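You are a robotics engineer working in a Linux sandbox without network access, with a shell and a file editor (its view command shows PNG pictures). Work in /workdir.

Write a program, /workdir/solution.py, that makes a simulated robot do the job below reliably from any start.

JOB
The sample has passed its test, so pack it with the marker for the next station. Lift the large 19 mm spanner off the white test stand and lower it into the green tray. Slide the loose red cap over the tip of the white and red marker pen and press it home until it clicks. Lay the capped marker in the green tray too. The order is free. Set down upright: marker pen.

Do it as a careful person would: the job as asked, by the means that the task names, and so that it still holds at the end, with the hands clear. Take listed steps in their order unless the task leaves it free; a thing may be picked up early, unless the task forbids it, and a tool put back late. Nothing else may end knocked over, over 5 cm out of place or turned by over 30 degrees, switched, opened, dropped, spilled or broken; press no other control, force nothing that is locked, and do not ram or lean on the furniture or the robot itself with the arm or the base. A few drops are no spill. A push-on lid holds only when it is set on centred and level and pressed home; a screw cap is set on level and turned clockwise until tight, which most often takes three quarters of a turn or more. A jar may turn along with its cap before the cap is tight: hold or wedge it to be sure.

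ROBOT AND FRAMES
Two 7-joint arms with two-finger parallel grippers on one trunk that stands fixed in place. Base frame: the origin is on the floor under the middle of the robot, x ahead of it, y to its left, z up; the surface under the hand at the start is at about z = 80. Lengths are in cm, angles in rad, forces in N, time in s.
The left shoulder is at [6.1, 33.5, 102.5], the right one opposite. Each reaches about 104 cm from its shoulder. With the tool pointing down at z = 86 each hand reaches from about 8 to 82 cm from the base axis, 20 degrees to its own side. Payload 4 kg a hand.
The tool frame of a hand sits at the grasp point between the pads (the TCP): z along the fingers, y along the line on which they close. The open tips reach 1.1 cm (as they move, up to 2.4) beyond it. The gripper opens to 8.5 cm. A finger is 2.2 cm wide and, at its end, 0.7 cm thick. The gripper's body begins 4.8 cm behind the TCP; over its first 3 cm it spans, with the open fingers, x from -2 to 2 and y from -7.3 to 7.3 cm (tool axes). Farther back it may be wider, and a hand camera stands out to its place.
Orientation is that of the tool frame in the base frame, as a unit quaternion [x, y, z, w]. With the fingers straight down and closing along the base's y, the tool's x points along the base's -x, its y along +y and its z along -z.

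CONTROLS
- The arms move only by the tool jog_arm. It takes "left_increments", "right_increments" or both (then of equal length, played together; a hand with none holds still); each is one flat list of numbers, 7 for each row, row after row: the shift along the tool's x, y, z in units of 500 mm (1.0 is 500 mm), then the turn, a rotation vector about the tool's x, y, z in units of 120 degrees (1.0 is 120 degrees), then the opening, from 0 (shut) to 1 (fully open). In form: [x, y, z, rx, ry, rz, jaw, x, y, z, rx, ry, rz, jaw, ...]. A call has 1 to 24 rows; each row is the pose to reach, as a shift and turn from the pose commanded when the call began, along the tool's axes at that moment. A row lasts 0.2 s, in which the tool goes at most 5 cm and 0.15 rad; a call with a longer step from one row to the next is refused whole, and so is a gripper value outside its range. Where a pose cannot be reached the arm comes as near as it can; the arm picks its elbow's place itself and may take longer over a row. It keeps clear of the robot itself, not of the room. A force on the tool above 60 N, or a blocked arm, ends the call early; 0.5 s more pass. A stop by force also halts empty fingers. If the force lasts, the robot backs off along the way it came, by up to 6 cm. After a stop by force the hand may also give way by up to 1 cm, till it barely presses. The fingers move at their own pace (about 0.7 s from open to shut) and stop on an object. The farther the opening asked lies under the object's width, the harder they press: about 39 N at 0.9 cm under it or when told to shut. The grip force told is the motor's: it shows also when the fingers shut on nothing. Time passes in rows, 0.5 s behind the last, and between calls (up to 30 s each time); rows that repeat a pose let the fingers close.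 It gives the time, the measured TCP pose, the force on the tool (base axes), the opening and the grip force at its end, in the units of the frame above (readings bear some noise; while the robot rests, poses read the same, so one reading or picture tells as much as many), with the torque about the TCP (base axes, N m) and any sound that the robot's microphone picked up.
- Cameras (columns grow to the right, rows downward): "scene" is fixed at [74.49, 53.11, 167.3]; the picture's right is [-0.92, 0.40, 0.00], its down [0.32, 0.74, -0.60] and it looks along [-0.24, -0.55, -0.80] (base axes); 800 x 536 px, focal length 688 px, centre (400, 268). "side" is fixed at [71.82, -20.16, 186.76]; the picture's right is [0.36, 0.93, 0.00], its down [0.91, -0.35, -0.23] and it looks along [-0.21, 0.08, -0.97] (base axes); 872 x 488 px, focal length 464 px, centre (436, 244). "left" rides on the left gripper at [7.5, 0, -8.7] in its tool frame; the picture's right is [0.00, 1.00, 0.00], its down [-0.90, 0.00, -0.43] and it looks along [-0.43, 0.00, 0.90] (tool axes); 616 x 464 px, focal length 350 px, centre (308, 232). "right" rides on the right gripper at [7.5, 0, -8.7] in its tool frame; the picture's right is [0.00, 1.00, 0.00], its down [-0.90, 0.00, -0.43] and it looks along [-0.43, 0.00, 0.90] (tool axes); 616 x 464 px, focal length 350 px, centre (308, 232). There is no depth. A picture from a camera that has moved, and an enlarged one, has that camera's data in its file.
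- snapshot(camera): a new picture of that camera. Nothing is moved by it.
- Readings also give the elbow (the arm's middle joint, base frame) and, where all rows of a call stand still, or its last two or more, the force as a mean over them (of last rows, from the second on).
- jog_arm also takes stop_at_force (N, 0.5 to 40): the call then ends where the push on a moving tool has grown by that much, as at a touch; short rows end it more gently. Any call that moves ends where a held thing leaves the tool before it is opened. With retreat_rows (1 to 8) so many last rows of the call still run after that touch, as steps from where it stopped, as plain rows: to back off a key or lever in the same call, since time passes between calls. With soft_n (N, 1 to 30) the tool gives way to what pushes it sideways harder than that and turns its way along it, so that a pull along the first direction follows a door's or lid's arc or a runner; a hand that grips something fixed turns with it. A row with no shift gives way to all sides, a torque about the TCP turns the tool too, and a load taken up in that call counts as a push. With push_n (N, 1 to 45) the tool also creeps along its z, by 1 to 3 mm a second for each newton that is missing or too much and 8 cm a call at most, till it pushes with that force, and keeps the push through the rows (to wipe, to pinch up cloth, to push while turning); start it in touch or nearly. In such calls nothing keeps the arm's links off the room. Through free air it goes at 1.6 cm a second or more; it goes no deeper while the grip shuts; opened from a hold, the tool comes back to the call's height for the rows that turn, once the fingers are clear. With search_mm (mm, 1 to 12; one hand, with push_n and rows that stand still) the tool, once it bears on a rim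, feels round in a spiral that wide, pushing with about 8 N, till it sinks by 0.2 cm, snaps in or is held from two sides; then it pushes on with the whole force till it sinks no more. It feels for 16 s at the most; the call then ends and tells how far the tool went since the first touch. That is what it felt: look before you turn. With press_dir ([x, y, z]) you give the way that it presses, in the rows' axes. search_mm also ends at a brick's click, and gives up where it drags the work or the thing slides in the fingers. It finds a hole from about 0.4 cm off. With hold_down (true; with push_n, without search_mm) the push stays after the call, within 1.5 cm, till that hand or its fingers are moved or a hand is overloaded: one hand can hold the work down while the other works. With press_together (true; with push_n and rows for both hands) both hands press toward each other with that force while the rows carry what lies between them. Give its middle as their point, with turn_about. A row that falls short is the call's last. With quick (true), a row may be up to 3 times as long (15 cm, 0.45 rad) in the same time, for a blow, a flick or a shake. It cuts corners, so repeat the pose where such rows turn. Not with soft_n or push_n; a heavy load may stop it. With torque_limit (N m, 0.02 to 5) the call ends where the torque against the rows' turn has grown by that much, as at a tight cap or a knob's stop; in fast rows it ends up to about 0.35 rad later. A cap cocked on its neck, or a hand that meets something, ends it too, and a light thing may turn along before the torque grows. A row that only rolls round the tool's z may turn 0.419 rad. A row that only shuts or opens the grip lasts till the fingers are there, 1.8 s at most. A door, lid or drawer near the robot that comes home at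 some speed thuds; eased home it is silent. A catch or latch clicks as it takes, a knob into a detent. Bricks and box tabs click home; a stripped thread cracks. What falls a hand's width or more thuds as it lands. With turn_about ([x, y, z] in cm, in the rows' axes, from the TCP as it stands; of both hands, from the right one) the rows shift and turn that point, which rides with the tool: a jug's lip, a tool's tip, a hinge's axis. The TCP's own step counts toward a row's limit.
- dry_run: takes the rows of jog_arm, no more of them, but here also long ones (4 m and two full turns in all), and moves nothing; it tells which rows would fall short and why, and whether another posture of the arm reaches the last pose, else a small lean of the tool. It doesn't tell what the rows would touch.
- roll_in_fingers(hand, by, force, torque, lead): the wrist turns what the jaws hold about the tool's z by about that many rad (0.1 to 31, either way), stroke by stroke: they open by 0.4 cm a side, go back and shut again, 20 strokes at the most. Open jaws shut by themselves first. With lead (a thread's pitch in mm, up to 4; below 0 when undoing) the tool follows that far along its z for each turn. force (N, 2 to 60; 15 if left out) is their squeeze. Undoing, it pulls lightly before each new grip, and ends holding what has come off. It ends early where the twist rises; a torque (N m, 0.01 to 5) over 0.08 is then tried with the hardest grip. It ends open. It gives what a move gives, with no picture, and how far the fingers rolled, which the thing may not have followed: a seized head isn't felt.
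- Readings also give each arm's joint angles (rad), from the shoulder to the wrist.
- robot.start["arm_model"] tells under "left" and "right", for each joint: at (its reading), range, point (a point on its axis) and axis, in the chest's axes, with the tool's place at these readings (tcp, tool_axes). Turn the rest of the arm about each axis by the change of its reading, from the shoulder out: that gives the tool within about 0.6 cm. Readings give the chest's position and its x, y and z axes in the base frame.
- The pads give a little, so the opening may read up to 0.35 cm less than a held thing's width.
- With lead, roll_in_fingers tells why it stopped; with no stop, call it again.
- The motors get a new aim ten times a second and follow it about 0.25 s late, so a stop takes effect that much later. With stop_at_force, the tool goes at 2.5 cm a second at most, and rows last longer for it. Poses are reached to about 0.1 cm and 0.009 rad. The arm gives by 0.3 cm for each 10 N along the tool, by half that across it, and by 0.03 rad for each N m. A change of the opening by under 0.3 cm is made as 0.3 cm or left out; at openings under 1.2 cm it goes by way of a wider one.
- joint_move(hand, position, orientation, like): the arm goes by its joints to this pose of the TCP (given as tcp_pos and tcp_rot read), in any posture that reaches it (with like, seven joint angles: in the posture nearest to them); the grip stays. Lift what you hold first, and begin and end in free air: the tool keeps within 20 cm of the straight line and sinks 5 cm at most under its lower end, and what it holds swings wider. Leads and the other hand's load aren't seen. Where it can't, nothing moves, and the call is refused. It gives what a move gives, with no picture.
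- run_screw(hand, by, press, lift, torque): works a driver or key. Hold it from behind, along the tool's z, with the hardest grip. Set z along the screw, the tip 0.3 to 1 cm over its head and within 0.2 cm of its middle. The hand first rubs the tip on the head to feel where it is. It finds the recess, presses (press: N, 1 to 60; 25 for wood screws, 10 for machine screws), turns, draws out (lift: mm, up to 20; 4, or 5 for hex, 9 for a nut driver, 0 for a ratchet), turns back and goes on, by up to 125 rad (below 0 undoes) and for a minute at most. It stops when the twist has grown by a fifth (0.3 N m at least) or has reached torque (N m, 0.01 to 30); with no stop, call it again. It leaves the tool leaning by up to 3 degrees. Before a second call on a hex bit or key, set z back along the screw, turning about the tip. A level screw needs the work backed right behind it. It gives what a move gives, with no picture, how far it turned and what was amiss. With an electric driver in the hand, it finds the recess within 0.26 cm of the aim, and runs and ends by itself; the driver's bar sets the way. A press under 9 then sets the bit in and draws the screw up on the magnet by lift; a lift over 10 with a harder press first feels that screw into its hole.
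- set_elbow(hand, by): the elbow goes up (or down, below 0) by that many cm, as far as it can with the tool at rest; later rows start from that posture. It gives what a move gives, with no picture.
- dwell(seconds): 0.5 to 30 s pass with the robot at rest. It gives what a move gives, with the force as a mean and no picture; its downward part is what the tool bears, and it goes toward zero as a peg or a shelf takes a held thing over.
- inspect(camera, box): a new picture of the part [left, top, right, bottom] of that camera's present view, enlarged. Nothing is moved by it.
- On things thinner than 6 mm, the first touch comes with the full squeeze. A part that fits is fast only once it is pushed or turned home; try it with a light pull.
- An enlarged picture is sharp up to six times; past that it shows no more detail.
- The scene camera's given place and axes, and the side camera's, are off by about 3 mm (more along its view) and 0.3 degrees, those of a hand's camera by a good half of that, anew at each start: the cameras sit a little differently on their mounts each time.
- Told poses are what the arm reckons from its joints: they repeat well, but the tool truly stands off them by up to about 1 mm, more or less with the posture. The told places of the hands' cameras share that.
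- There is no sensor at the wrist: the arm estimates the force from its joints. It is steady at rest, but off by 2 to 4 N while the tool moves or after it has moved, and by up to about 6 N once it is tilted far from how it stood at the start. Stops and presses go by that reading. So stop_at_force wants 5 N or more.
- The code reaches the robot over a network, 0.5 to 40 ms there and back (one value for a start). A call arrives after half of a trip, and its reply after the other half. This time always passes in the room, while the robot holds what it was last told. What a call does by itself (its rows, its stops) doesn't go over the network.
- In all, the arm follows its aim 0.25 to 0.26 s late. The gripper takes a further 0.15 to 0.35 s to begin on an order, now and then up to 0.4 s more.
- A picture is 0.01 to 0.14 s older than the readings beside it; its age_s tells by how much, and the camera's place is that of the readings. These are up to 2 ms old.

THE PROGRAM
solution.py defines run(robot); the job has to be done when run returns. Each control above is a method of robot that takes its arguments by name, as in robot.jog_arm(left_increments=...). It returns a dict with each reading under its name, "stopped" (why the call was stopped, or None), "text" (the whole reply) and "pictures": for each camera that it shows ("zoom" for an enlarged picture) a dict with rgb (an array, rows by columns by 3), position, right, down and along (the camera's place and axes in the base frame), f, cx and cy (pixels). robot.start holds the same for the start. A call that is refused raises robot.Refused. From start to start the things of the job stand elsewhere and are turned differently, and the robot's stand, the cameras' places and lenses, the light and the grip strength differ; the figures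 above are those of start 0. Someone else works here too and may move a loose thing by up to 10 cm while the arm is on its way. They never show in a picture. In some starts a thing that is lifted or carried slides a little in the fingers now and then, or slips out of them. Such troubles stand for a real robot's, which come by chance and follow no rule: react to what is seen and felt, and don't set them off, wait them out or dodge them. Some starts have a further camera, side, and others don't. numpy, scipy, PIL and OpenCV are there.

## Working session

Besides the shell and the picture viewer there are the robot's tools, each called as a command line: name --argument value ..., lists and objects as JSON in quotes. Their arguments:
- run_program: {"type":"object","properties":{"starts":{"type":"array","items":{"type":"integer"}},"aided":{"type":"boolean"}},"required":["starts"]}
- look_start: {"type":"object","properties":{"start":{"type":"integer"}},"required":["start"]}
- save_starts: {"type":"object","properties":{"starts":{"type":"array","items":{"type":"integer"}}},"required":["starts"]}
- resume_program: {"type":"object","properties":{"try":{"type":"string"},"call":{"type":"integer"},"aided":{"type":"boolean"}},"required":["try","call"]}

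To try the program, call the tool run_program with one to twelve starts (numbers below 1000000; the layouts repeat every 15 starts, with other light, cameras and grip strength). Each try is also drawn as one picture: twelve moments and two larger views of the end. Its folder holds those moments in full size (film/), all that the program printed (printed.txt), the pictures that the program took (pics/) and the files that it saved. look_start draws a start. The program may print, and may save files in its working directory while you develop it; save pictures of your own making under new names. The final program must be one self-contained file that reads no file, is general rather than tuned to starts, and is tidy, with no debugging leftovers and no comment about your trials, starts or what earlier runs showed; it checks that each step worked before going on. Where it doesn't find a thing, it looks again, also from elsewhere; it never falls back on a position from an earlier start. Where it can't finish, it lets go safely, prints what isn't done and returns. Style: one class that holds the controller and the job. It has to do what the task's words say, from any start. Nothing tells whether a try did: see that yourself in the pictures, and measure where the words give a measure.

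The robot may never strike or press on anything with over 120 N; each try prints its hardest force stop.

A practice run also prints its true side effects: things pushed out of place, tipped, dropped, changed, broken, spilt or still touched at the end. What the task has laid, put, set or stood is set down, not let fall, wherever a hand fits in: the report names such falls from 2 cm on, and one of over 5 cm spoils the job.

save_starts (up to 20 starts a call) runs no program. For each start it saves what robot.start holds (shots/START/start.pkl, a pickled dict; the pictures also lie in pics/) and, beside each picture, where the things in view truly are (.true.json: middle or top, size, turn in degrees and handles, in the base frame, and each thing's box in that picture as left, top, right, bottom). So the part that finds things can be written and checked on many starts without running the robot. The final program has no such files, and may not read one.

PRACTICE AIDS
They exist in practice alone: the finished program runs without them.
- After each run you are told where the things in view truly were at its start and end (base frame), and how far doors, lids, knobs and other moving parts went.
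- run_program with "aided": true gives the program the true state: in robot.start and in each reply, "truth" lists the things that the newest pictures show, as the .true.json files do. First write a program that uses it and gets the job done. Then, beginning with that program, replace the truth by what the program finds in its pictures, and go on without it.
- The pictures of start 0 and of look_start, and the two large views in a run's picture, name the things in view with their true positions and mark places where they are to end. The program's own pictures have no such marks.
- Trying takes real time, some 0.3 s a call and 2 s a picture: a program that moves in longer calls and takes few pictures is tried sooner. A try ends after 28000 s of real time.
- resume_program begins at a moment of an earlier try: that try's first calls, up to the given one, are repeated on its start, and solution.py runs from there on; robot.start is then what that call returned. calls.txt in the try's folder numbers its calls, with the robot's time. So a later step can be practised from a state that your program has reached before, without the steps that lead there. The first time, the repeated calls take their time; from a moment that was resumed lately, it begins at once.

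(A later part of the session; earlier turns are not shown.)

run_program --starts '[400,401,402,403,404,405,406,407,408,409,410,411]'

```text
start 400: the program ran to its end; ended at 302 s after 205 calls; force stops 0; side effects: none; picture: runs/048_start400/film.png
truly, at the start (base frame, cm): spanner middle [73.2, -27.9, 85.6], turned -82.0 degrees; pass tray top [52.2, 16.6, 80.4], turned 76.0 degrees; marker pen middle [56.9, -6.9, 80.9], turned -90.0 degrees; bottle cap middle [60.2, -33.0, 88.8], turned -123.0 degrees; bottle cap middle [59.7, -38.0, 88.8], turned -98.0 degrees; pass tray middle [52.2, 16.6, 83.0], turned 76.0 degrees; nickel electrolyte bottle middle [60.2, -33.0, 84.7], turned -123.0 degrees; chrome electrolyte bottle middle [59.7, -38.0, 84.7], turned -98.0 degrees; marker cap middle [50.9, -17.0, 82.2], turned -90.0 degrees; stop key middle [68.7, 5.0, 87.9], slid to -0.0 (shut 0.0, open 0.2); water beaker middle [59.0, -43.4, 83.1], turned -138.0 degrees; save key middle [68.4, 5.0, 85.7], slid to -0.0 (shut 0.0, open 0.2); list key middle [68.5, 1.3, 87.9], slid to -0.0 (shut 0.0, open 0.2); test cell middle [76.3, -30.4, 97.1], slid to -0.2 (shut -0.2, open 0.4); start key middle [68.3, 3.1, 85.7], slid to -0.0 (shut 0.0, open 0.2); mode key middle [68.3, 1.3, 85.7], slid to -0.0 (shut 0.0, open 0.2)
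truly, at the end (base frame, cm): spanner middle [52.0, 16.6, 80.9], turned 45.0 degrees; pass tray top [52.2, 16.6, 80.4], turned 76.0 degrees; marker pen middle [47.9, 27.6, 86.3], turned -44.0 degrees; bottle cap middle [59.7, -38.0, 88.8], turned -98.0 degrees; bottle cap middle [60.2, -33.0, 88.8], turned -123.0 degrees; marker cap middle [47.9, 27.7, 91.4], turned -162.0 degrees; test cell middle [76.3, -30.4, 97.1], slid to -0.2 (shut -0.2, open 0.4); chrome electrolyte bottle middle [59.7, -38.0, 84.7], turned -98.0 degrees; nickel electrolyte bottle middle [60.2, -33.0, 84.7], turned -123.0 degrees; water beaker middle [59.0, -43.4, 83.1], turned -138.0 degrees; test head middle [82.0, -28.7, 101.9], slid to 9.0 (shut 0.0, open 10.0); waste beaker middle [58.5, -49.6, 83.1], turned -140.0 degrees; rubber pad middle [72.5, -28.8, 84.5], turned -90.0 degrees; pipette plunger middle [71.0, 55.8, 81.5], slid to -0.0 (shut 0.0, open 1.5); pass tray middle [52.2, 16.6, 83.0], turned 76.0 degrees; test stand middle [79.1, -24.7, 94.4], turned -90.0 degrees
truly, parts that move: stop key slides from 0 (shut) to 2 (open) mm: -0 at the start, -0 to -0 on the way, -0 at the end; save key slides from 0 (shut) to 2 (open) mm: -0 at the start, -0 to -0 on the way, -0 at the end; list key slides from 0 (shut) to 2 (open) mm: -0 at the start, -0 to -0 on the way, -0 at the end; test cell slides from -2 (shut) to 4 (open) mm: -2 at the start, -2 to -2 on the way, -2 at the end; start key slides from 0 (shut) to 2 (open) mm: -0 at the start, -0 to -0 on the way, -0 at the end; mode key slides from 0 (shut) to 2 (open) mm: -0 at the start, -0 to -0 on the way, -0 at the end; end point knob turns from -60 (shut) to 60 (open) degrees: 0 at the start, 0 to 0 on the way, 0 at the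 end; left tilt foot turns from 0 (shut) to 95 (open) degrees: -0 at the start, -0 to -0 on the way, -0 at the end
Setback: the spanner slipped out of the right hand.
Setback: the spanner slipped out of the right hand.
Done.

start 401: the program ran to its end; ended at 209 s after 134 calls; force stops 0; side effects: none; picture: runs/048_start401/film.png
truly, at the start (base frame, cm): spanner middle [73.2, -22.9, 85.6], turned -82.0 degrees; pass tray top [50.9, 14.7, 80.4], turned -177.0 degrees; marker pen middle [56.9, -1.9, 80.9], turned -90.0 degrees; bottle cap middle [60.2, -28.0, 88.8], turned -123.0 degrees; bottle cap middle [59.7, -33.0, 88.8], turned -98.0 degrees; pass tray middle [50.9, 14.7, 83.0], turned -177.0 degrees; marker cap middle [50.9, -12.0, 82.2], turned -90.0 degrees; nickel electrolyte bottle middle [60.2, -28.0, 84.7], turned -123.0 degrees; chrome electrolyte bottle middle [59.7, -33.0, 84.7], turned -98.0 degrees; stop key middle [68.7, 10.0, 87.9], slid to -0.0 (shut 0.0, open 0.2); list key middle [68.5, 6.3, 87.9], slid to -0.0 (shut 0.0, open 0.2); save key middle [68.4, 10.0, 85.7], slid to -0.0 (shut 0.0, open 0.2); start key middle [68.3, 8.1, 85.7], slid to -0.0 (shut 0.0, open 0.2); test cell middle [76.3, -25.4, 97.1], slid to -0.2 (shut -0.2, open 0.4); mode key middle [68.3, 6.3, 85.7], slid to -0.0 (shut 0.0, open 0.2); end point knob middle [67.5, 3.1, 86.3], turned to 0.0 degrees (shut -60.0, open 60.0)
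truly, at the end (base frame, cm): spanner middle [50.8, 14.7, 80.9], turned -29.0 degrees; pass tray top [50.9, 14.7, 80.4], turned -177.0 degrees; marker pen middle [60.6, 21.2, 86.3], turned 39.0 degrees; bottle cap middle [59.7, -33.0, 88.8], turned -98.0 degrees; bottle cap middle [60.2, -28.0, 88.8], turned -123.0 degrees; marker cap middle [60.5, 21.2, 91.4], turned -100.0 degrees; chrome electrolyte bottle middle [59.7, -33.0, 84.7], turned -98.0 degrees; test cell middle [76.3, -25.4, 97.1], slid to -0.2 (shut -0.2, open 0.4); water beaker middle [59.0, -38.4, 83.1], turned -138.0 degrees; waste beaker middle [58.5, -44.6, 83.1], turned -140.0 degrees; nickel electrolyte bottle middle [60.2, -28.0, 84.7], turned -123.0 degrees; test head middle [82.0, -23.7, 101.9], slid to 9.0 (shut 0.0, open 10.0); rubber pad middle [72.5, -23.8, 84.5], turned -90.0 degrees; left tilt foot middle [68.4, 20.5, 81.9], turned to -0.0 degrees (shut 0.0, open 95.0); anvil middle [52.8, -75.0, 112.9], slid to -0.0 (shut -3.0, open 3.5); handwheel middle [52.4, -75.0, 100.9], turned to -0.0 degrees (shut -1350.0, open 1560.0)
truly, parts that move: stop key slides from 0 (shut) to 2 (open) mm: -0 at the start, -0 to -0 on the way, -0 at the end; list key slides from 0 (shut) to 2 (open) mm: -0 at the start, -0 to -0 on the way, -0 at the end; save key slides from 0 (shut) to 2 (open) mm: -0 at the start, -0 to -0 on the way, -0 at the end; start key slides from 0 (shut) to 2 (open) mm: -0 at the start, -0 to -0 on the way, -0 at the end; test cell slides from -2 (shut) to 4 (open) mm: -2 at the start, -2 to -2 on the way, -2 at the end; mode key slides from 0 (shut) to 2 (open) mm: -0 at the start, -0 to -0 on the way, -0 at the end; end point knob turns from -60 (shut) to 60 (open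) degrees: 0 at the start, 0 to 0 on the way, 0 at the end; balance knob turns from -120 (shut) to 120 (open) degrees: 0 at the start, 0 to 0 on the way, 0 at the end
Done.

start 402: the program ran to its end; ended at 213 s after 137 calls; force stops 0; side effects: none; picture: runs/048_start402/film.png
truly, at the start (base frame, cm): spanner middle [78.2, -22.9, 85.6], turned -82.0 degrees; pass tray top [62.5, 34.2, 80.4], turned -176.0 degrees; marker pen middle [61.9, -1.9, 80.9], turned -90.0 degrees; bottle cap middle [65.2, -28.0, 88.8], turned -123.0 degrees; bottle cap middle [64.7, -33.0, 88.8], turned -98.0 degrees; marker cap middle [55.9, -12.0, 82.2], turned -90.0 degrees; nickel electrolyte bottle middle [65.2, -28.0, 84.7], turned -123.0 degrees; chrome electrolyte bottle middle [64.7, -33.0, 84.7], turned -98.0 degrees; water beaker middle [64.0, -38.4, 83.1], turned -138.0 degrees; waste beaker middle [63.5, -44.6, 83.1], turned -140.0 degrees; test cell middle [81.3, -25.4, 97.1], slid to -0.2 (shut -0.2, open 0.4); rubber pad middle [77.5, -23.8, 84.5], turned -90.0 degrees; balance knob middle [72.4, -3.3, 86.5], turned to 0.0 degrees (shut -120.0, open 120.0); test head middle [87.0, -23.7, 101.9], slid to 9.0 (shut 0.0, open 10.0); right tilt foot middle [72.7, -4.3, 81.9], turned to -0.0 degrees (shut 0.0, open 95.0); stop key middle [73.7, 10.0, 87.9], slid to -0.0 (shut 0.0, open 0.2)
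truly, at the end (base frame, cm): spanner middle [63.3, 34.8, 80.9], turned -145.0 degrees; pass tray top [62.5, 34.2, 80.4], turned -176.0 degrees; marker pen middle [52.9, 39.9, 86.3], turned -22.0 degrees; marker cap middle [52.9, 40.1, 91.4], turned -177.0 degrees; bottle cap middle [64.7, -33.0, 88.8], turned -98.0 degrees; bottle cap middle [65.2, -28.0, 88.8], turned -123.0 degrees; chrome electrolyte bottle middle [64.7, -33.0, 84.7], turned -98.0 degrees; water beaker middle [64.0, -38.4, 83.1], turned -138.0 degrees; waste beaker middle [63.5, -44.6, 83.1], turned -140.0 degrees; pass tray middle [62.5, 34.2, 83.0], turned -176.0 degrees; nickel electrolyte bottle middle [65.2, -28.0, 84.7], turned -123.0 degrees; test cell middle [81.3, -25.4, 97.1], slid to -0.2 (shut -0.2, open 0.4); test head middle [87.0, -23.7, 101.9], slid to 9.0 (shut 0.0, open 10.0); rubber pad middle [77.5, -23.8, 84.5], turned -90.0 degrees; anvil middle [57.8, -75.0, 112.9], slid to -0.0 (shut -3.0, open 3.5); left tilt foot middle [73.4, 20.5, 81.9], turned to -0.0 degrees (shut 0.0, open 95.0)
truly, parts that move: test cell slides from -2 (shut) to 4 (open) mm: -2 at the start, -2 to -2 on the way, -2 at the end; balance knob turns from -120 (shut) to 120 (open) degrees: 0 at the start, 0 to 0 on the way, 0 at the end; test head slides from 0 (shut) to 100 (open) mm: 90 at the start, 90 to 90 on the way, 90 at the end; right tilt foot turns from 0 (shut) to 95 (open) degrees: -0 at the start, -0 to -0 on the way, -0 at the end; stop key slides from 0 (shut) to 2 (open) mm: -0 at the start, -0 to -0 on the way, -0 at the end; list key slides from 0 (shut) to 2 (open) mm: -0 at the start, -0 to -0 on the way, -0 at the end; save key slides from 0 (shut) to 2 (open) mm: -0 at the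 start, -0 to -0 on the way, -0 at the end; start key slides from 0 (shut) to 2 (open) mm: -0 at the start, -0 to -0 on the way, -0 at the end
Done.

start 403: the program ran to its end; ended at 218 s after 135 calls; force stops 0; side effects: none; picture: runs/048_start403/film.png
truly, at the start (base frame, cm): spanner middle [83.2, -27.9, 85.6], turned -82.0 degrees; pass tray top [71.0, 32.5, 80.4], turned 160.0 degrees; marker pen middle [66.9, -6.9, 80.9], turned -90.0 degrees; marker cap middle [60.9, -17.0, 82.2], turned -90.0 degrees; bottle cap middle [70.2, -33.0, 88.8], turned -123.0 degrees; bottle cap middle [69.7, -38.0, 88.8], turned -98.0 degrees; nickel electrolyte bottle middle [70.2, -33.0, 84.7], turned -123.0 degrees; chrome electrolyte bottle middle [69.7, -38.0, 84.7], turned -98.0 degrees; water beaker middle [69.0, -43.4, 83.1], turned -138.0 degrees; balance knob middle [77.4, -8.3, 86.5], turned to 0.0 degrees (shut -120.0, open 120.0); waste beaker middle [68.5, -49.6, 83.1], turned -140.0 degrees; test cell middle [86.3, -30.4, 97.1], slid to -0.2 (shut -0.2, open 0.4); rubber pad middle [82.5, -28.8, 84.5], turned -90.0 degrees; right tilt foot middle [77.7, -9.3, 81.9], turned to -0.0 degrees (shut 0.0, open 95.0); end point knob middle [77.5, -1.9, 86.3], turned to 0.0 degrees (shut -60.0, open 60.0); list key middle [78.5, 1.3, 87.9], slid to -0.0 (shut 0.0, open 0.2)
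truly, at the end (base frame, cm): spanner middle [70.6, 32.3, 80.9], turned 13.0 degrees; pass tray top [71.0, 32.5, 80.4], turned 160.0 degrees; marker pen middle [63.6, 41.3, 86.3], turned -92.0 degrees; marker cap middle [63.7, 41.3, 91.4], turned 100.0 degrees; bottle cap middle [69.7, -38.0, 88.8], turned -98.0 degrees; bottle cap middle [68.9, -32.9, 88.8], turned -117.0 degrees; chrome electrolyte bottle middle [69.7, -38.0, 84.7], turned -98.0 degrees; nickel electrolyte bottle middle [68.9, -32.9, 84.7], turned -117.0 degrees; water beaker middle [69.0, -43.4, 83.1], turned -138.0 degrees; waste beaker middle [68.5, -49.6, 83.1], turned -140.0 degrees; pass tray middle [71.0, 32.5, 83.0], turned 160.0 degrees; test cell middle [86.3, -30.4, 97.1], slid to -0.2 (shut -0.2, open 0.4); rubber pad middle [82.5, -28.8, 84.5], turned -90.0 degrees; test head middle [92.0, -28.7, 101.9], slid to 9.0 (shut 0.0, open 10.0); pipette plunger middle [81.0, 55.8, 81.5], slid to -0.0 (shut 0.0, open 1.5); anvil middle [62.8, -80.0, 112.9], slid to -0.0 (shut -3.0, open 3.5)
truly, parts that move: balance knob turns from -120 (shut) to 120 (open) degrees: 0 at the start, 0 to 0 on the way, 0 at the end; test cell slides from -2 (shut) to 4 (open) mm: -2 at the start, -2 to -2 on the way, -2 at the end; right tilt foot turns from 0 (shut) to 95 (open) degrees: -0 at the start, -0 to -0 on the way, -0 at the end; end point knob turns from -60 (shut) to 60 (open) degrees: 0 at the start, 0 to 0 on the way, 0 at the end; list key slides from 0 (shut) to 2 (open) mm: -0 at the start, -0 to -0 on the way, -0 at the end; stop key slides from 0 (shut) to 2 (open) mm: -0 at the start, -0 to -0 on the way, -0 at the end; save key slides from 0 (shut) to 2 (open) mm: -0 at the start,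 -0 to -0 on the way, -0 at the end; start key slides from 0 (shut) to 2 (open) mm: -0 at the start, -0 to -0 on the way, -0 at the end
Setback: the spanner slipped out of the right hand.
Done.

start 404: the program ran to its end; ended at 216 s after 134 calls; force stops 0; side effects: none; picture: runs/048_start404/film.png
truly, at the start (base frame, cm): spanner middle [78.2, -27.9, 85.6], turned -82.0 degrees; pass tray top [66.0, 35.0, 80.4], turned -95.0 degrees; marker pen middle [61.9, -6.9, 80.9], turned -90.0 degrees; anvil middle [57.8, -80.0, 112.9], slid to -0.0 (shut -3.0, open 3.5); handwheel middle [57.4, -80.0, 100.9], turned to -0.0 degrees (shut -1350.0, open 1560.0); stop key middle [73.7, 5.0, 87.9], slid to -0.0 (shut 0.0, open 0.2); save key middle [73.4, 5.0, 85.7], slid to -0.0 (shut 0.0, open 0.2); list key middle [73.5, 1.3, 87.9], slid to -0.0 (shut 0.0, open 0.2); start key middle [73.3, 3.1, 85.7], slid to -0.0 (shut 0.0, open 0.2); mode key middle [73.3, 1.3, 85.7], slid to -0.0 (shut 0.0, open 0.2); left tilt foot middle [73.4, 15.5, 81.9], turned to -0.0 degrees (shut 0.0, open 95.0); end point knob middle [72.5, -1.9, 86.3], turned to 0.0 degrees (shut -60.0, open 60.0); pass tray middle [66.0, 35.0, 83.0], turned -95.0 degrees; balance knob middle [72.4, -8.3, 86.5], turned to 0.0 degrees (shut -120.0, open 120.0); marker cap middle [55.9, -17.0, 82.2], turned -90.0 degrees
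truly, at the end (base frame, cm): spanner middle [66.5, 35.3, 80.9], turned -127.0 degrees; pass tray top [66.0, 35.0, 80.4], turned -95.0 degrees; marker pen middle [60.6, 45.4, 86.3], turned -84.0 degrees; marker cap middle [60.7, 45.4, 91.4], turned 131.0 degrees; bottle cap middle [64.7, -38.0, 88.8], turned -98.0 degrees; bottle cap middle [65.2, -33.0, 88.8], turned -123.0 degrees; chrome electrolyte bottle middle [64.7, -38.0, 84.7], turned -98.0 degrees; nickel electrolyte bottle middle [65.2, -33.0, 84.7], turned -123.0 degrees; water beaker middle [64.0, -43.4, 83.1], turned -138.0 degrees; test cell middle [81.3, -30.4, 97.1], slid to -0.2 (shut -0.2, open 0.4); waste beaker middle [63.5, -49.6, 83.1], turned -140.0 degrees; pass tray middle [66.0, 35.0, 83.0], turned -95.0 degrees; test head middle [87.0, -28.7, 101.9], slid to 9.0 (shut 0.0, open 10.0); rubber pad middle [77.5, -28.8, 84.5], turned -90.0 degrees; pipette plunger middle [76.0, 55.8, 81.5], slid to -0.0 (shut 0.0, open 1.5); left tilt foot middle [73.4, 15.5, 81.9], turned to -0.0 degrees (shut 0.0, open 95.0)
truly, parts that move: anvil slides from -30 (shut) to 35 (open) mm: -0 at the start, -0 to -0 on the way, -0 at the end; handwheel turns from -1350 (shut) to 1560 (open) degrees: -0 at the start, -0 to -0 on the way, -0 at the end; stop key slides from 0 (shut) to 2 (open) mm: -0 at the start, -0 to -0 on the way, -0 at the end; save key slides from 0 (shut) to 2 (open) mm: -0 at the start, -0 to -0 on the way, -0 at the end; list key slides from 0 (shut) to 2 (open) mm: -0 at the start, -0 to -0 on the way, -0 at the end; start key slides from 0 (shut) to 2 (open) mm: -0 at the start, -0 to -0 on the way, -0 at the end; mode key slides from 0 (shut) to 2 (open) mm: -0 at the start,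 -0 to -0 on the way, -0 at the end; left tilt foot turns from 0 (shut) to 95 (open) degrees: -0 at the start, -0 to -0 on the way, -0 at the end
Done.

start 405: the program ran to its end; ended at 239 s after 161 calls; force stops 0; side effects: none; picture: runs/048_start405/film.png
truly, at the start (base frame, cm): spanner middle [78.2, -27.9, 85.6], turned -82.0 degrees; pass tray top [56.3, 21.8, 80.4], turned 8.0 degrees; marker pen middle [61.9, -6.9, 80.9], turned -90.0 degrees; bottle cap middle [65.2, -33.0, 88.8], turned -123.0 degrees; bottle cap middle [64.7, -38.0, 88.8], turned -98.0 degrees; pass tray middle [56.3, 21.8, 83.0], turned 8.0 degrees; marker cap middle [55.9, -17.0, 82.2], turned -90.0 degrees; nickel electrolyte bottle middle [65.2, -33.0, 84.7], turned -123.0 degrees; chrome electrolyte bottle middle [64.7, -38.0, 84.7], turned -98.0 degrees; stop key middle [73.7, 5.0, 87.9], slid to -0.0 (shut 0.0, open 0.2); water beaker middle [64.0, -43.4, 83.1], turned -138.0 degrees; list key middle [73.5, 1.3, 87.9], slid to -0.0 (shut 0.0, open 0.2); save key middle [73.4, 5.0, 85.7], slid to -0.0 (shut 0.0, open 0.2); start key middle [73.3, 3.1, 85.7], slid to -0.0 (shut 0.0, open 0.2); mode key middle [73.3, 1.3, 85.7], slid to -0.0 (shut 0.0, open 0.2); end point knob middle [72.5, -1.9, 86.3], turned to 0.0 degrees (shut -60.0, open 60.0)
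truly, at the end (base frame, cm): spanner middle [56.5, 21.5, 80.9], turned -24.0 degrees; pass tray top [56.3, 21.8, 80.4], turned 8.0 degrees; marker pen middle [65.3, 29.1, 86.3], turned -70.0 degrees; bottle cap middle [64.7, -38.0, 88.8], turned -98.0 degrees; marker cap middle [65.3, 29.0, 91.4], turned -38.0 degrees; bottle cap middle [65.2, -33.0, 88.8], turned -123.0 degrees; chrome electrolyte bottle middle [64.7, -38.0, 84.7], turned -98.0 degrees; nickel electrolyte bottle middle [65.2, -33.0, 84.7], turned -123.0 degrees; water beaker middle [64.0, -43.4, 83.1], turned -138.0 degrees; test cell middle [81.3, -30.4, 97.1], slid to -0.2 (shut -0.2, open 0.4); waste beaker middle [63.5, -49.6, 83.1], turned -140.0 degrees; pass tray middle [56.3, 21.8, 83.0], turned 8.0 degrees; test head middle [87.0, -28.7, 101.9], slid to 9.0 (shut 0.0, open 10.0); rubber pad middle [77.5, -28.8, 84.5], turned -90.0 degrees; left tilt foot middle [73.4, 15.5, 81.9], turned to -0.0 degrees (shut 0.0, open 95.0); test stand middle [84.1, -24.7, 94.4], turned -90.0 degrees
truly, parts that move: stop key slides from 0 (shut) to 2 (open) mm: -0 at the start, -0 to -0 on the way, -0 at the end; list key slides from 0 (shut) to 2 (open) mm: -0 at the start, -0 to -0 on the way, -0 at the end; save key slides from 0 (shut) to 2 (open) mm: -0 at the start, -0 to -0 on the way, -0 at the end; start key slides from 0 (shut) to 2 (open) mm: -0 at the start, -0 to -0 on the way, -0 at the end; mode key slides from 0 (shut) to 2 (open) mm: -0 at the start, -0 to -0 on the way, -0 at the end; end point knob turns from -60 (shut) to 60 (open) degrees: 0 at the start, 0 to 0 on the way, 0 at the end; reset button slides from 0 (shut) to 2 (open) mm: -0 at the start, -0 to -0 on the way,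 -0 at the end; left tilt foot turns from 0 (shut) to 95 (open) degrees: -0 at the start, -0 to -0 on the way, -0 at the end
Done.

start 406: the program ran to its end; ended at 406 s after 290 calls; force stops 0; side effects: spanner tipped; spanner on the floor; spanner was dropped, not set down; picture: runs/048_start406/film.png
truly, at the start (base frame, cm): spanner middle [83.2, -17.9, 85.6], turned -82.0 degrees; pass tray top [69.2, 46.3, 80.4], turned -10.0 degrees; marker pen middle [66.9, 3.1, 80.9], turned -90.0 degrees; marker cap middle [60.9, -7.0, 82.2], turned -90.0 degrees; bottle cap middle [70.2, -23.0, 88.8], turned -123.0 degrees; bottle cap middle [69.7, -28.0, 88.8], turned -98.0 degrees; stop key middle [78.7, 15.0, 87.9], slid to -0.0 (shut 0.0, open 0.2); pass tray middle [69.2, 46.3, 83.0], turned -10.0 degrees; save key middle [78.4, 15.0, 85.7], slid to -0.0 (shut 0.0, open 0.2); list key middle [78.5, 11.3, 87.9], slid to -0.0 (shut 0.0, open 0.2); nickel electrolyte bottle middle [70.2, -23.0, 84.7], turned -123.0 degrees; start key middle [78.3, 13.1, 85.7], slid to -0.0 (shut 0.0, open 0.2); left tilt foot middle [78.4, 25.5, 81.9], turned to -0.0 degrees (shut 0.0, open 95.0); mode key middle [78.3, 11.3, 85.7], slid to -0.0 (shut 0.0, open 0.2); chrome electrolyte bottle middle [69.7, -28.0, 84.7], turned -98.0 degrees; end point knob middle [77.5, 8.2, 86.3], turned to 0.0 degrees (shut -60.0, open 60.0)
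truly, at the end (base frame, cm): spanner middle [57.6, 23.6, 0.5], turned 137.0 degrees; pass tray top [69.2, 46.4, 80.4], turned -10.0 degrees; marker pen middle [60.0, 54.5, 86.3], turned -65.0 degrees; marker cap middle [60.1, 54.6, 91.4], turned 140.0 degrees; bottle cap middle [69.7, -28.0, 88.8], turned -98.0 degrees; waste beaker middle [68.5, -39.6, 83.1], turned -140.0 degrees; bottle cap middle [70.2, -23.0, 88.8], turned -123.0 degrees; water beaker middle [69.0, -33.3, 83.1], turned -138.0 degrees; chrome electrolyte bottle middle [69.7, -28.0, 84.7], turned -98.0 degrees; pass tray middle [69.2, 46.4, 83.0], turned -10.0 degrees; anvil middle [62.8, -70.0, 112.9], slid to -0.0 (shut -3.0, open 3.5); handwheel middle [62.4, -70.0, 100.9], turned to -0.0 degrees (shut -1350.0, open 1560.0); nickel electrolyte bottle middle [70.2, -23.0, 84.7], turned -123.0 degrees; test cell middle [86.3, -20.4, 97.1], slid to -0.2 (shut -0.2, open 0.4); left tilt foot middle [78.4, 25.5, 81.9], turned to -0.0 degrees (shut 0.0, open 95.0); stop key middle [78.7, 15.0, 87.9], slid to -0.0 (shut 0.0, open 0.2)
truly, parts that move: stop key slides from 0 (shut) to 2 (open) mm: -0 at the start, -0 to -0 on the way, -0 at the end; save key slides from 0 (shut) to 2 (open) mm: -0 at the start, -0 to -0 on the way, -0 at the end; list key slides from 0 (shut) to 2 (open) mm: -0 at the start, -0 to -0 on the way, -0 at the end; start key slides from 0 (shut) to 2 (open) mm: -0 at the start, -0 to -0 on the way, -0 at the end; left tilt foot turns from 0 (shut) to 95 (open) degrees: -0 at the start, -0 to -0 on the way, -0 at the end; mode key slides from 0 (shut) to 2 (open) mm: -0 at the start, -0 to -0 on the way, -0 at the end; end point knob turns from -60 (shut) to 60 (open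) degrees: 0 at the start, 0 to 0 on the way, 0 at the end; balance knob turns from -120 (shut) to 120 (open) degrees: 0 at the start, 0 to 0 on the way, 0 at the end
Setback: the spanner slipped out of the left hand.
Setback: the spanner slipped out of the left hand.
Setback: the spanner wasn't found.
Setback: the spanner wasn't found.
Not done: the spanner does not lie in the tray.

start 407: the program ran to its end; ended at 210 s after 135 calls; force stops 0; side effects: none; picture: runs/048_start407/film.png
truly, at the start (base frame, cm): spanner middle [78.2, -27.9, 85.6], turned -82.0 degrees; pass tray top [55.9, 22.0, 80.4], turned -10.0 degrees; marker pen middle [61.9, -6.9, 80.9], turned -90.0 degrees; pass tray middle [55.9, 22.0, 83.0], turned -10.0 degrees; bottle cap middle [65.2, -33.0, 88.8], turned -123.0 degrees; bottle cap middle [64.7, -38.0, 88.8], turned -98.0 degrees; marker cap middle [55.9, -17.0, 82.2], turned -90.0 degrees; stop key middle [73.7, 5.0, 87.9], slid to -0.0 (shut 0.0, open 0.2); save key middle [73.4, 5.0, 85.7], slid to -0.0 (shut 0.0, open 0.2); left tilt foot middle [73.4, 15.5, 81.9], turned to -0.0 degrees (shut 0.0, open 95.0); list key middle [73.5, 1.3, 87.9], slid to -0.0 (shut 0.0, open 0.2); nickel electrolyte bottle middle [65.2, -33.0, 84.7], turned -123.0 degrees; start key middle [73.3, 3.1, 85.7], slid to -0.0 (shut 0.0, open 0.2); mode key middle [73.3, 1.3, 85.7], slid to -0.0 (shut 0.0, open 0.2); chrome electrolyte bottle middle [64.7, -38.0, 84.7], turned -98.0 degrees; end point knob middle [72.5, -1.9, 86.3], turned to 0.0 degrees (shut -60.0, open 60.0)
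truly, at the end (base frame, cm): spanner middle [56.0, 22.1, 80.9], turned -42.0 degrees; pass tray top [55.9, 22.0, 80.4], turned -10.0 degrees; marker pen middle [66.9, 26.5, 86.3], turned 82.0 degrees; bottle cap middle [64.7, -38.0, 88.8], turned -98.0 degrees; bottle cap middle [65.2, -33.0, 88.8], turned -123.0 degrees; marker cap middle [66.8, 26.5, 91.4], turned -64.0 degrees; chrome electrolyte bottle middle [64.7, -38.0, 84.7], turned -98.0 degrees; nickel electrolyte bottle middle [65.2, -33.0, 84.7], turned -123.0 degrees; water beaker middle [64.0, -43.4, 83.1], turned -138.0 degrees; test cell middle [81.3, -30.4, 97.1], slid to -0.2 (shut -0.2, open 0.4); waste beaker middle [63.5, -49.6, 83.1], turned -140.0 degrees; test head middle [87.0, -28.7, 101.9], slid to 9.0 (shut 0.0, open 10.0); pass tray middle [55.9, 22.0, 83.0], turned -10.0 degrees; rubber pad middle [77.5, -28.8, 84.5], turned -90.0 degrees; pipette plunger middle [76.0, 55.8, 81.5], slid to -0.0 (shut 0.0, open 1.5); left tilt foot middle [73.4, 15.5, 81.9], turned to -0.0 degrees (shut 0.0, open 95.0)
truly, parts that move: stop key slides from 0 (shut) to 2 (open) mm: -0 at the start, -0 to -0 on the way, -0 at the end; save key slides from 0 (shut) to 2 (open) mm: -0 at the start, -0 to -0 on the way, -0 at the end; left tilt foot turns from 0 (shut) to 95 (open) degrees: -0 at the start, -0 to -0 on the way, -0 at the end; list key slides from 0 (shut) to 2 (open) mm: -0 at the start, -0 to -0 on the way, -0 at the end; start key slides from 0 (shut) to 2 (open) mm: -0 at the start, -0 to -0 on the way, -0 at the end; mode key slides from 0 (shut) to 2 (open) mm: -0 at the start, -0 to -0 on the way, -0 at the end; end point knob turns from -60 (shut) to 60 (open) degrees: 0 at the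 start, 0 to 0 on the way, 0 at the end; test cell slides from -2 (shut) to 4 (open) mm: -2 at the start, -2 to -2 on the way, -2 at the end
Done.

start 408: the program ran to its end; ended at 330 s after 241 calls; force stops 0; side effects: none; picture: runs/048_start408/film.png
truly, at the start (base frame, cm): spanner middle [78.2, -17.9, 85.6], turned -82.0 degrees; pass tray top [55.9, 38.4, 80.4], turned -71.0 degrees; marker pen middle [61.9, 3.1, 80.9], turned -90.0 degrees; anvil middle [57.8, -70.0, 112.9], slid to -0.0 (shut -3.0, open 3.5); handwheel middle [57.4, -70.0, 100.9], turned to -0.0 degrees (shut -1350.0, open 1560.0); pass tray middle [55.9, 38.4, 83.0], turned -71.0 degrees; stop key middle [73.7, 15.0, 87.9], slid to -0.0 (shut 0.0, open 0.2); list key middle [73.5, 11.3, 87.9], slid to -0.0 (shut 0.0, open 0.2); save key middle [73.4, 15.0, 85.7], slid to -0.0 (shut 0.0, open 0.2); start key middle [73.3, 13.1, 85.7], slid to -0.0 (shut 0.0, open 0.2); mode key middle [73.3, 11.3, 85.7], slid to -0.0 (shut 0.0, open 0.2); end point knob middle [72.5, 8.1, 86.3], turned to 0.0 degrees (shut -60.0, open 60.0); marker cap middle [55.9, -7.0, 82.2], turned -90.0 degrees; left tilt foot middle [73.4, 25.5, 81.9], turned to -0.0 degrees (shut 0.0, open 95.0); load lever middle [61.6, -83.9, 94.2], turned to -0.0 degrees (shut 0.0, open 60.0); waste beaker middle [63.5, -39.6, 83.1], turned -140.0 degrees
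truly, at the end (base frame, cm): spanner middle [56.0, 38.5, 80.9], turned -39.0 degrees; pass tray top [55.9, 38.4, 80.4], turned -71.0 degrees; marker pen middle [58.8, 49.6, 86.3], turned -53.0 degrees; marker cap middle [58.9, 49.5, 91.4], turned 37.0 degrees; bottle cap middle [64.7, -28.0, 88.8], turned -98.0 degrees; bottle cap middle [65.2, -23.0, 88.8], turned -123.0 degrees; waste beaker middle [63.5, -39.6, 83.1], turned -140.0 degrees; pass tray middle [55.9, 38.4, 83.0], turned -71.0 degrees; water beaker middle [64.0, -33.4, 83.1], turned -138.0 degrees; chrome electrolyte bottle middle [64.7, -28.0, 84.7], turned -98.0 degrees; nickel electrolyte bottle middle [65.2, -23.0, 84.7], turned -123.0 degrees; anvil middle [57.8, -70.0, 112.9], slid to -0.0 (shut -3.0, open 3.5); handwheel middle [57.4, -70.0, 100.9], turned to -0.0 degrees (shut -1350.0, open 1560.0); test cell middle [81.3, -20.4, 97.1], slid to -0.2 (shut -0.2, open 0.4); left tilt foot middle [73.4, 25.5, 81.9], turned to -0.0 degrees (shut 0.0, open 95.0); stop key middle [73.7, 15.0, 87.9], slid to -0.0 (shut 0.0, open 0.2)
truly, parts that move: anvil slides from -30 (shut) to 35 (open) mm: -0 at the start, -0 to -0 on the way, -0 at the end; handwheel turns from -1350 (shut) to 1560 (open) degrees: -0 at the start, -0 to -0 on the way, -0 at the end; stop key slides from 0 (shut) to 2 (open) mm: -0 at the start, -0 to -0 on the way, -0 at the end; list key slides from 0 (shut) to 2 (open) mm: -0 at the start, -0 to -0 on the way, -0 at the end; save key slides from 0 (shut) to 2 (open) mm: -0 at the start, -0 to -0 on the way, -0 at the end; start key slides from 0 (shut) to 2 (open) mm: -0 at the start, -0 to -0 on the way, -0 at the end; mode key slides from 0 (shut) to 2 (open) mm: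 -0 at the start, -0 to -0 on the way, -0 at the end; end point knob turns from -60 (shut) to 60 (open) degrees: 0 at the start, 0 to 0 on the way, 0 at the end
Setback: the cap slipped out of the left hand.
Setback: the cap slipped out of the left hand.
Setback: the spanner slipped out of the left hand.
Done.

start 409: the program ran to its end; ended at 206 s after 134 calls; force stops 0; side effects: none; picture: runs/048_start409/film.png
truly, at the start (base frame, cm): spanner middle [78.2, -22.9, 85.6], turned -82.0 degrees; pass tray top [53.2, 24.9, 80.4], turned 90.0 degrees; marker pen middle [61.9, -1.9, 80.9], turned -90.0 degrees; bottle cap middle [65.2, -28.0, 88.8], turned -123.0 degrees; bottle cap middle [64.7, -33.0, 88.8], turned -98.0 degrees; pass tray middle [53.2, 24.9, 83.0], turned 90.0 degrees; nickel electrolyte bottle middle [65.2, -28.0, 84.7], turned -123.0 degrees; marker cap middle [55.9, -12.0, 82.2], turned -90.0 degrees; chrome electrolyte bottle middle [64.7, -33.0, 84.7], turned -98.0 degrees; water beaker middle [64.0, -38.4, 83.1], turned -138.0 degrees; waste beaker middle [63.5, -44.6, 83.1], turned -140.0 degrees; test cell middle [81.3, -25.4, 97.1], slid to -0.2 (shut -0.2, open 0.4); stop key middle [73.7, 10.0, 87.9], slid to -0.0 (shut 0.0, open 0.2); list key middle [73.5, 6.3, 87.9], slid to -0.0 (shut 0.0, open 0.2); save key middle [73.4, 10.0, 85.7], slid to -0.0 (shut 0.0, open 0.2); start key middle [73.3, 8.1, 85.7], slid to -0.0 (shut 0.0, open 0.2)
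truly, at the end (base frame, cm): spanner middle [52.6, 25.6, 80.9], turned -58.0 degrees; pass tray top [53.2, 24.9, 80.4], turned 90.0 degrees; marker pen middle [59.1, 34.4, 86.3], turned -40.0 degrees; marker cap middle [59.1, 34.6, 91.4], turned 166.0 degrees; bottle cap middle [64.7, -33.0, 88.8], turned -98.0 degrees; bottle cap middle [65.2, -28.0, 88.8], turned -123.0 degrees; chrome electrolyte bottle middle [64.7, -33.0, 84.7], turned -98.0 degrees; water beaker middle [64.0, -38.4, 83.1], turned -138.0 degrees; waste beaker middle [63.5, -44.6, 83.1], turned -140.0 degrees; nickel electrolyte bottle middle [65.2, -28.0, 84.7], turned -123.0 degrees; test cell middle [81.3, -25.4, 97.1], slid to -0.2 (shut -0.2, open 0.4); pass tray middle [53.2, 24.9, 83.0], turned 90.0 degrees; test head middle [87.0, -23.7, 101.9], slid to 9.0 (shut 0.0, open 10.0); rubber pad middle [77.5, -23.8, 84.5], turned -90.0 degrees; left tilt foot middle [73.4, 20.5, 81.9], turned to -0.0 degrees (shut 0.0, open 95.0); pipette plunger middle [76.0, 60.8, 81.5], slid to -0.0 (shut 0.0, open 1.5)
truly, parts that move: test cell slides from -2 (shut) to 4 (open) mm: -2 at the start, -2 to -2 on the way, -2 at the end; stop key slides from 0 (shut) to 2 (open) mm: -0 at the start, -0 to -0 on the way, -0 at the end; list key slides from 0 (shut) to 2 (open) mm: -0 at the start, -0 to -0 on the way, -0 at the end; save key slides from 0 (shut) to 2 (open) mm: -0 at the start, -0 to -0 on the way, -0 at the end; start key slides from 0 (shut) to 2 (open) mm: -0 at the start, -0 to -0 on the way, -0 at the end; mode key slides from 0 (shut) to 2 (open) mm: -0 at the start, -0 to -0 on the way, -0 at the end; end point knob turns from -60 (shut) to 60 (open) degrees: 0 at the start, 0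 to 0 on the way, 0 at the end; reset button slides from 0 (shut) to 2 (open) mm: -0 at the start, -0 to -0 on the way, -0 at the end
Done.

start 410: the program ran to its end; ended at 218 s after 146 calls; force stops 0; side effects: none; picture: runs/048_start410/film.png
truly, at the start (base frame, cm): spanner middle [78.2, -22.9, 85.6], turned -82.0 degrees; pass tray top [60.7, 17.7, 80.4], turned 91.0 degrees; marker pen middle [61.9, -1.9, 80.9], turned -90.0 degrees; pass tray middle [60.7, 17.7, 83.0], turned 91.0 degrees; stop key middle [73.7, 10.0, 87.9], slid to -0.0 (shut 0.0, open 0.2); list key middle [73.5, 6.3, 87.9], slid to -0.0 (shut 0.0, open 0.2); bottle cap middle [65.2, -28.0, 88.8], turned -123.0 degrees; save key middle [73.4, 10.0, 85.7], slid to -0.0 (shut 0.0, open 0.2); end point knob middle [72.5, 3.1, 86.3], turned to 0.0 degrees (shut -60.0, open 60.0); start key middle [73.3, 8.1, 85.7], slid to -0.0 (shut 0.0, open 0.2); marker cap middle [55.9, -12.0, 82.2], turned -90.0 degrees; mode key middle [73.3, 6.3, 85.7], slid to -0.0 (shut 0.0, open 0.2); bottle cap middle [64.7, -33.0, 88.8], turned -98.0 degrees; reset button middle [72.4, -0.7, 86.0], slid to -0.0 (shut 0.0, open 0.2); balance knob middle [72.4, -3.3, 86.5], turned to 0.0 degrees (shut -120.0, open 120.0); left tilt foot middle [73.4, 20.5, 81.9], turned to -0.0 degrees (shut 0.0, open 95.0)
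truly, at the end (base frame, cm): spanner middle [61.1, 18.2, 80.9], turned -121.0 degrees; pass tray top [60.7, 17.7, 80.4], turned 91.0 degrees; marker pen middle [54.6, 27.0, 86.3], turned -22.0 degrees; marker cap middle [54.5, 27.1, 91.4], turned -165.0 degrees; bottle cap middle [64.7, -33.0, 88.8], turned -98.0 degrees; bottle cap middle [65.2, -28.0, 88.8], turned -123.0 degrees; chrome electrolyte bottle middle [64.7, -33.0, 84.7], turned -98.0 degrees; water beaker middle [64.0, -38.4, 83.1], turned -138.0 degrees; waste beaker middle [63.5, -44.6, 83.1], turned -140.0 degrees; nickel electrolyte bottle middle [65.2, -28.0, 84.7], turned -123.0 degrees; test cell middle [81.3, -25.4, 97.1], slid to -0.2 (shut -0.2, open 0.4); test head middle [87.0, -23.7, 101.9], slid to 9.0 (shut 0.0, open 10.0); pass tray middle [60.7, 17.7, 83.0], turned 91.0 degrees; rubber pad middle [77.5, -23.8, 84.5], turned -90.0 degrees; anvil middle [57.8, -75.0, 112.9], slid to -0.0 (shut -3.0, open 3.5); left tilt foot middle [73.4, 20.5, 81.9], turned to -0.0 degrees (shut 0.0, open 95.0)
truly, parts that move: stop key slides from 0 (shut) to 2 (open) mm: -0 at the start, -0 to -0 on the way, -0 at the end; list key slides from 0 (shut) to 2 (open) mm: -0 at the start, -0 to -0 on the way, -0 at the end; save key slides from 0 (shut) to 2 (open) mm: -0 at the start, -0 to -0 on the way, -0 at the end; end point knob turns from -60 (shut) to 60 (open) degrees: 0 at the start, 0 to 0 on the way, 0 at the end; start key slides from 0 (shut) to 2 (open) mm: -0 at the start, -0 to -0 on the way, -0 at the end; mode key slides from 0 (shut) to 2 (open) mm: -0 at the start, -0 to -0 on the way, -0 at the end; reset button slides from 0 (shut) to 2 (open) mm: -0 at the start, -0 to -0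 on the way, -0 at the end; balance knob turns from -120 (shut) to 120 (open) degrees: 0 at the start, 0 to 0 on the way, 0 at the end
Done.

start 411: the program ran to its end; ended at 215 s after 138 calls; force stops 0; side effects: none; picture: runs/048_start411/film.png
truly, at the start (base frame, cm): spanner middle [83.2, -27.9, 85.6], turned -82.0 degrees; pass tray top [61.3, 13.9, 80.4], turned 68.0 degrees; marker pen middle [66.9, -6.9, 80.9], turned -90.0 degrees; pass tray middle [61.3, 13.9, 83.0], turned 68.0 degrees; marker cap middle [60.9, -17.0, 82.2], turned -90.0 degrees; bottle cap middle [70.2, -33.0, 88.8], turned -123.0 degrees; bottle cap middle [69.7, -38.0, 88.8], turned -98.0 degrees; stop key middle [78.7, 5.0, 87.9], slid to -0.0 (shut 0.0, open 0.2); save key middle [78.4, 5.0, 85.7], slid to -0.0 (shut 0.0, open 0.2); list key middle [78.5, 1.3, 87.9], slid to -0.0 (shut 0.0, open 0.2); start key middle [78.3, 3.1, 85.7], slid to -0.0 (shut 0.0, open 0.2); nickel electrolyte bottle middle [70.2, -33.0, 84.7], turned -123.0 degrees; mode key middle [78.3, 1.3, 85.7], slid to -0.0 (shut 0.0, open 0.2); left tilt foot middle [78.4, 15.5, 81.9], turned to -0.0 degrees (shut 0.0, open 95.0); end point knob middle [77.5, -1.9, 86.3], turned to 0.0 degrees (shut -60.0, open 60.0); chrome electrolyte bottle middle [69.7, -38.0, 84.7], turned -98.0 degrees
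truly, at the end (base frame, cm): spanner middle [61.6, 14.3, 80.9], turned -144.0 degrees; pass tray top [61.3, 13.9, 80.4], turned 68.0 degrees; marker pen middle [59.5, 25.2, 86.3], turned 28.0 degrees; marker cap middle [59.4, 25.2, 91.4], turned -126.0 degrees; bottle cap middle [69.7, -38.0, 88.8], turned -98.0 degrees; bottle cap middle [70.2, -33.0, 88.8], turned -123.0 degrees; chrome electrolyte bottle middle [69.7, -38.0, 84.7], turned -98.0 degrees; nickel electrolyte bottle middle [70.2, -33.0, 84.7], turned -123.0 degrees; water beaker middle [69.0, -43.4, 83.1], turned -138.0 degrees; waste beaker middle [68.5, -49.6, 83.1], turned -140.0 degrees; test cell middle [86.3, -30.4, 97.1], slid to -0.2 (shut -0.2, open 0.4); rubber pad middle [82.5, -28.8, 84.5], turned -90.0 degrees; test head middle [92.0, -28.7, 101.9], slid to 9.0 (shut 0.0, open 10.0); pass tray middle [61.3, 13.9, 83.0], turned 68.0 degrees; pipette plunger middle [81.0, 55.8, 81.5], slid to -0.0 (shut 0.0, open 1.5); left tilt foot middle [78.4, 15.5, 81.9], turned to -0.0 degrees (shut 0.0, open 95.0)
truly, parts that move: stop key slides from 0 (shut) to 2 (open) mm: -0 at the start, -0 to -0 on the way, -0 at the end; save key slides from 0 (shut) to 2 (open) mm: -0 at the start, -0 to -0 on the way, -0 at the end; list key slides from 0 (shut) to 2 (open) mm: -0 at the start, -0 to -0 on the way, -0 at the end; start key slides from 0 (shut) to 2 (open) mm: -0 at the start, -0 to -0 on the way, -0 at the end; mode key slides from 0 (shut) to 2 (open) mm: -0 at the start, -0 to -0 on the way, -0 at the end; left tilt foot turns from 0 (shut) to 95 (open) degrees: -0 at the start, -0 to -0 on the way, -0 at the end; end point knob turns from -60 (shut) to 60 (open) degrees: 0 at the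 start, 0 to 0 on the way, 0 at the end; reset button slides from 0 (shut) to 2 (open) mm: -0 at the start, -0 to -0 on the way, -0 at the end
Done.
```

```bash
cd /workdir; cmp solution.py dev/final_d.py && echo same; wc -l solution.py; ls runs | tail -15; cat runs/048_start406/printed.txt; cat runs/048_start406/calls.txt | cut -c1-200 | head -120
```

```text
same
1459 solution.py
047_start321
047_start41
047_start52
048_start400
048_start401
048_start402
048_start403
048_start404
048_start405
048_start406
048_start407
048_start408
048_start409
048_start410
048_start411
Setback: the spanner slipped out of the left hand.
Setback: the spanner slipped out of the left hand.
Setback: the spanner wasn't found.
Setback: the spanner wasn't found.
Not done: the spanner does not lie in the tray.
1 0.3 s dry_run
2 5.2 s jog_arm
3 6.5 s jog_arm
4 6.5 s snapshot
5 6.7 s dry_run
6 9.4 s jog_arm
7 9.4 s snapshot
8 9.5 s dry_run
9 14.4 s jog_arm
10 15.8 s jog_arm
11 15.8 s snapshot
12 15.9 s dry_run
13 18.6 s jog_arm
14 18.6 s snapshot
15 32.9 s snapshot
16 33.0 s snapshot
17 33.9 s dry_run
18 38.3 s jog_arm
19 38.4 s snapshot
20 40.4 s jog_arm
21 40.4 s snapshot
22 41.2 s jog_arm
23 43.6 s jog_arm
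24 44.3 s jog_arm
25 45.6 s jog_arm
26 47.1 s jog_arm
27 47.3 s dry_run
28 51.8 s jog_arm
29 52.2 s dry_run
30 56.5 s jog_arm
31 56.5 s snapshot
32 58.6 s jog_arm
33 58.6 s snapshot
34 59.5 s jog_arm
35 61.8 s jog_arm
36 62.5 s jog_arm
37 63.9 s jog_arm
38 65.4 s jog_arm
39 67.7 s dry_run
40 71.8 s jog_arm
41 71.8 s snapshot
42 72.4 s dry_run
43 77.3 s jog_arm
44 78.2 s jog_arm
45 78.3 s snapshot
46 78.6 s snapshot
47 79.9 s jog_arm
48 79.9 s snapshot
49 80.2 s snapshot
50 81.4 s jog_arm
51 84.0 s jog_arm
52 86.3 s jog_arm
53 88.8 s jog_arm
54 90.0 s jog_arm
55 91.7 s jog_arm
56 91.7 s snapshot
57 92.2 s dry_run
58 95.7 s jog_arm
59 95.9 s dry_run
60 100.8 s jog_arm
61 103.3 s jog_arm
62 103.5 s dry_run
63 108.4 s jog_arm
64 109.5 s jog_arm
65 109.6 s snapshot
66 109.6 s snapshot
67 110.6 s dry_run
68 111.7 s jog_arm
69 115.0 s jog_arm
70 118.4 s jog_arm
71 119.8 s jog_arm
72 121.0 s jog_arm
73 123.5 s jog_arm
74 123.5 s snapshot
75 123.6 s snapshot
76 123.9 s dry_run
77 126.8 s jog_arm
78 127.1 s dry_run
79 131.5 s jog_arm
80 131.5 s snapshot
81 133.5 s jog_arm
82 133.6 s snapshot
83 134.4 s jog_arm
84 136.7 s jog_arm
85 137.4 s jog_arm
86 138.8 s jog_arm
87 140.3 s jog_arm
88 140.3 s snapshot
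89 142.8 s dry_run
90 147.7 s jog_arm
91 149.2 s jog_arm
92 149.2 s inspect
93 149.3 s snapshot
94 150.4 s dry_run
95 151.7 s jog_arm
96 152.6 s jog_arm
97 156.0 s jog_arm
98 157.4 s jog_arm
99 158.1 s jog_arm
100 159.2 s jog_arm
101 160.8 s jog_arm
102 160.9 s dry_run
103 165.0 s jog_arm
104 165.4 s dry_run
105 169.5 s jog_arm
106 169.5 s snapshot
107 171.6 s jog_arm
108 171.6 s snapshot
109 172.4 s jog_arm
110 175.0 s jog_arm
111 175.7 s jog_arm
112 177.0 s jog_arm
113 178.5 s jog_arm
114 180.8 s dry_run
115 184.5 s jog_arm
116 184.6 s dry_run
117 186.7 s jog_arm
118 186.8 s snapshot
119 186.9 s dry_run
120 189.0 s jog_arm
```

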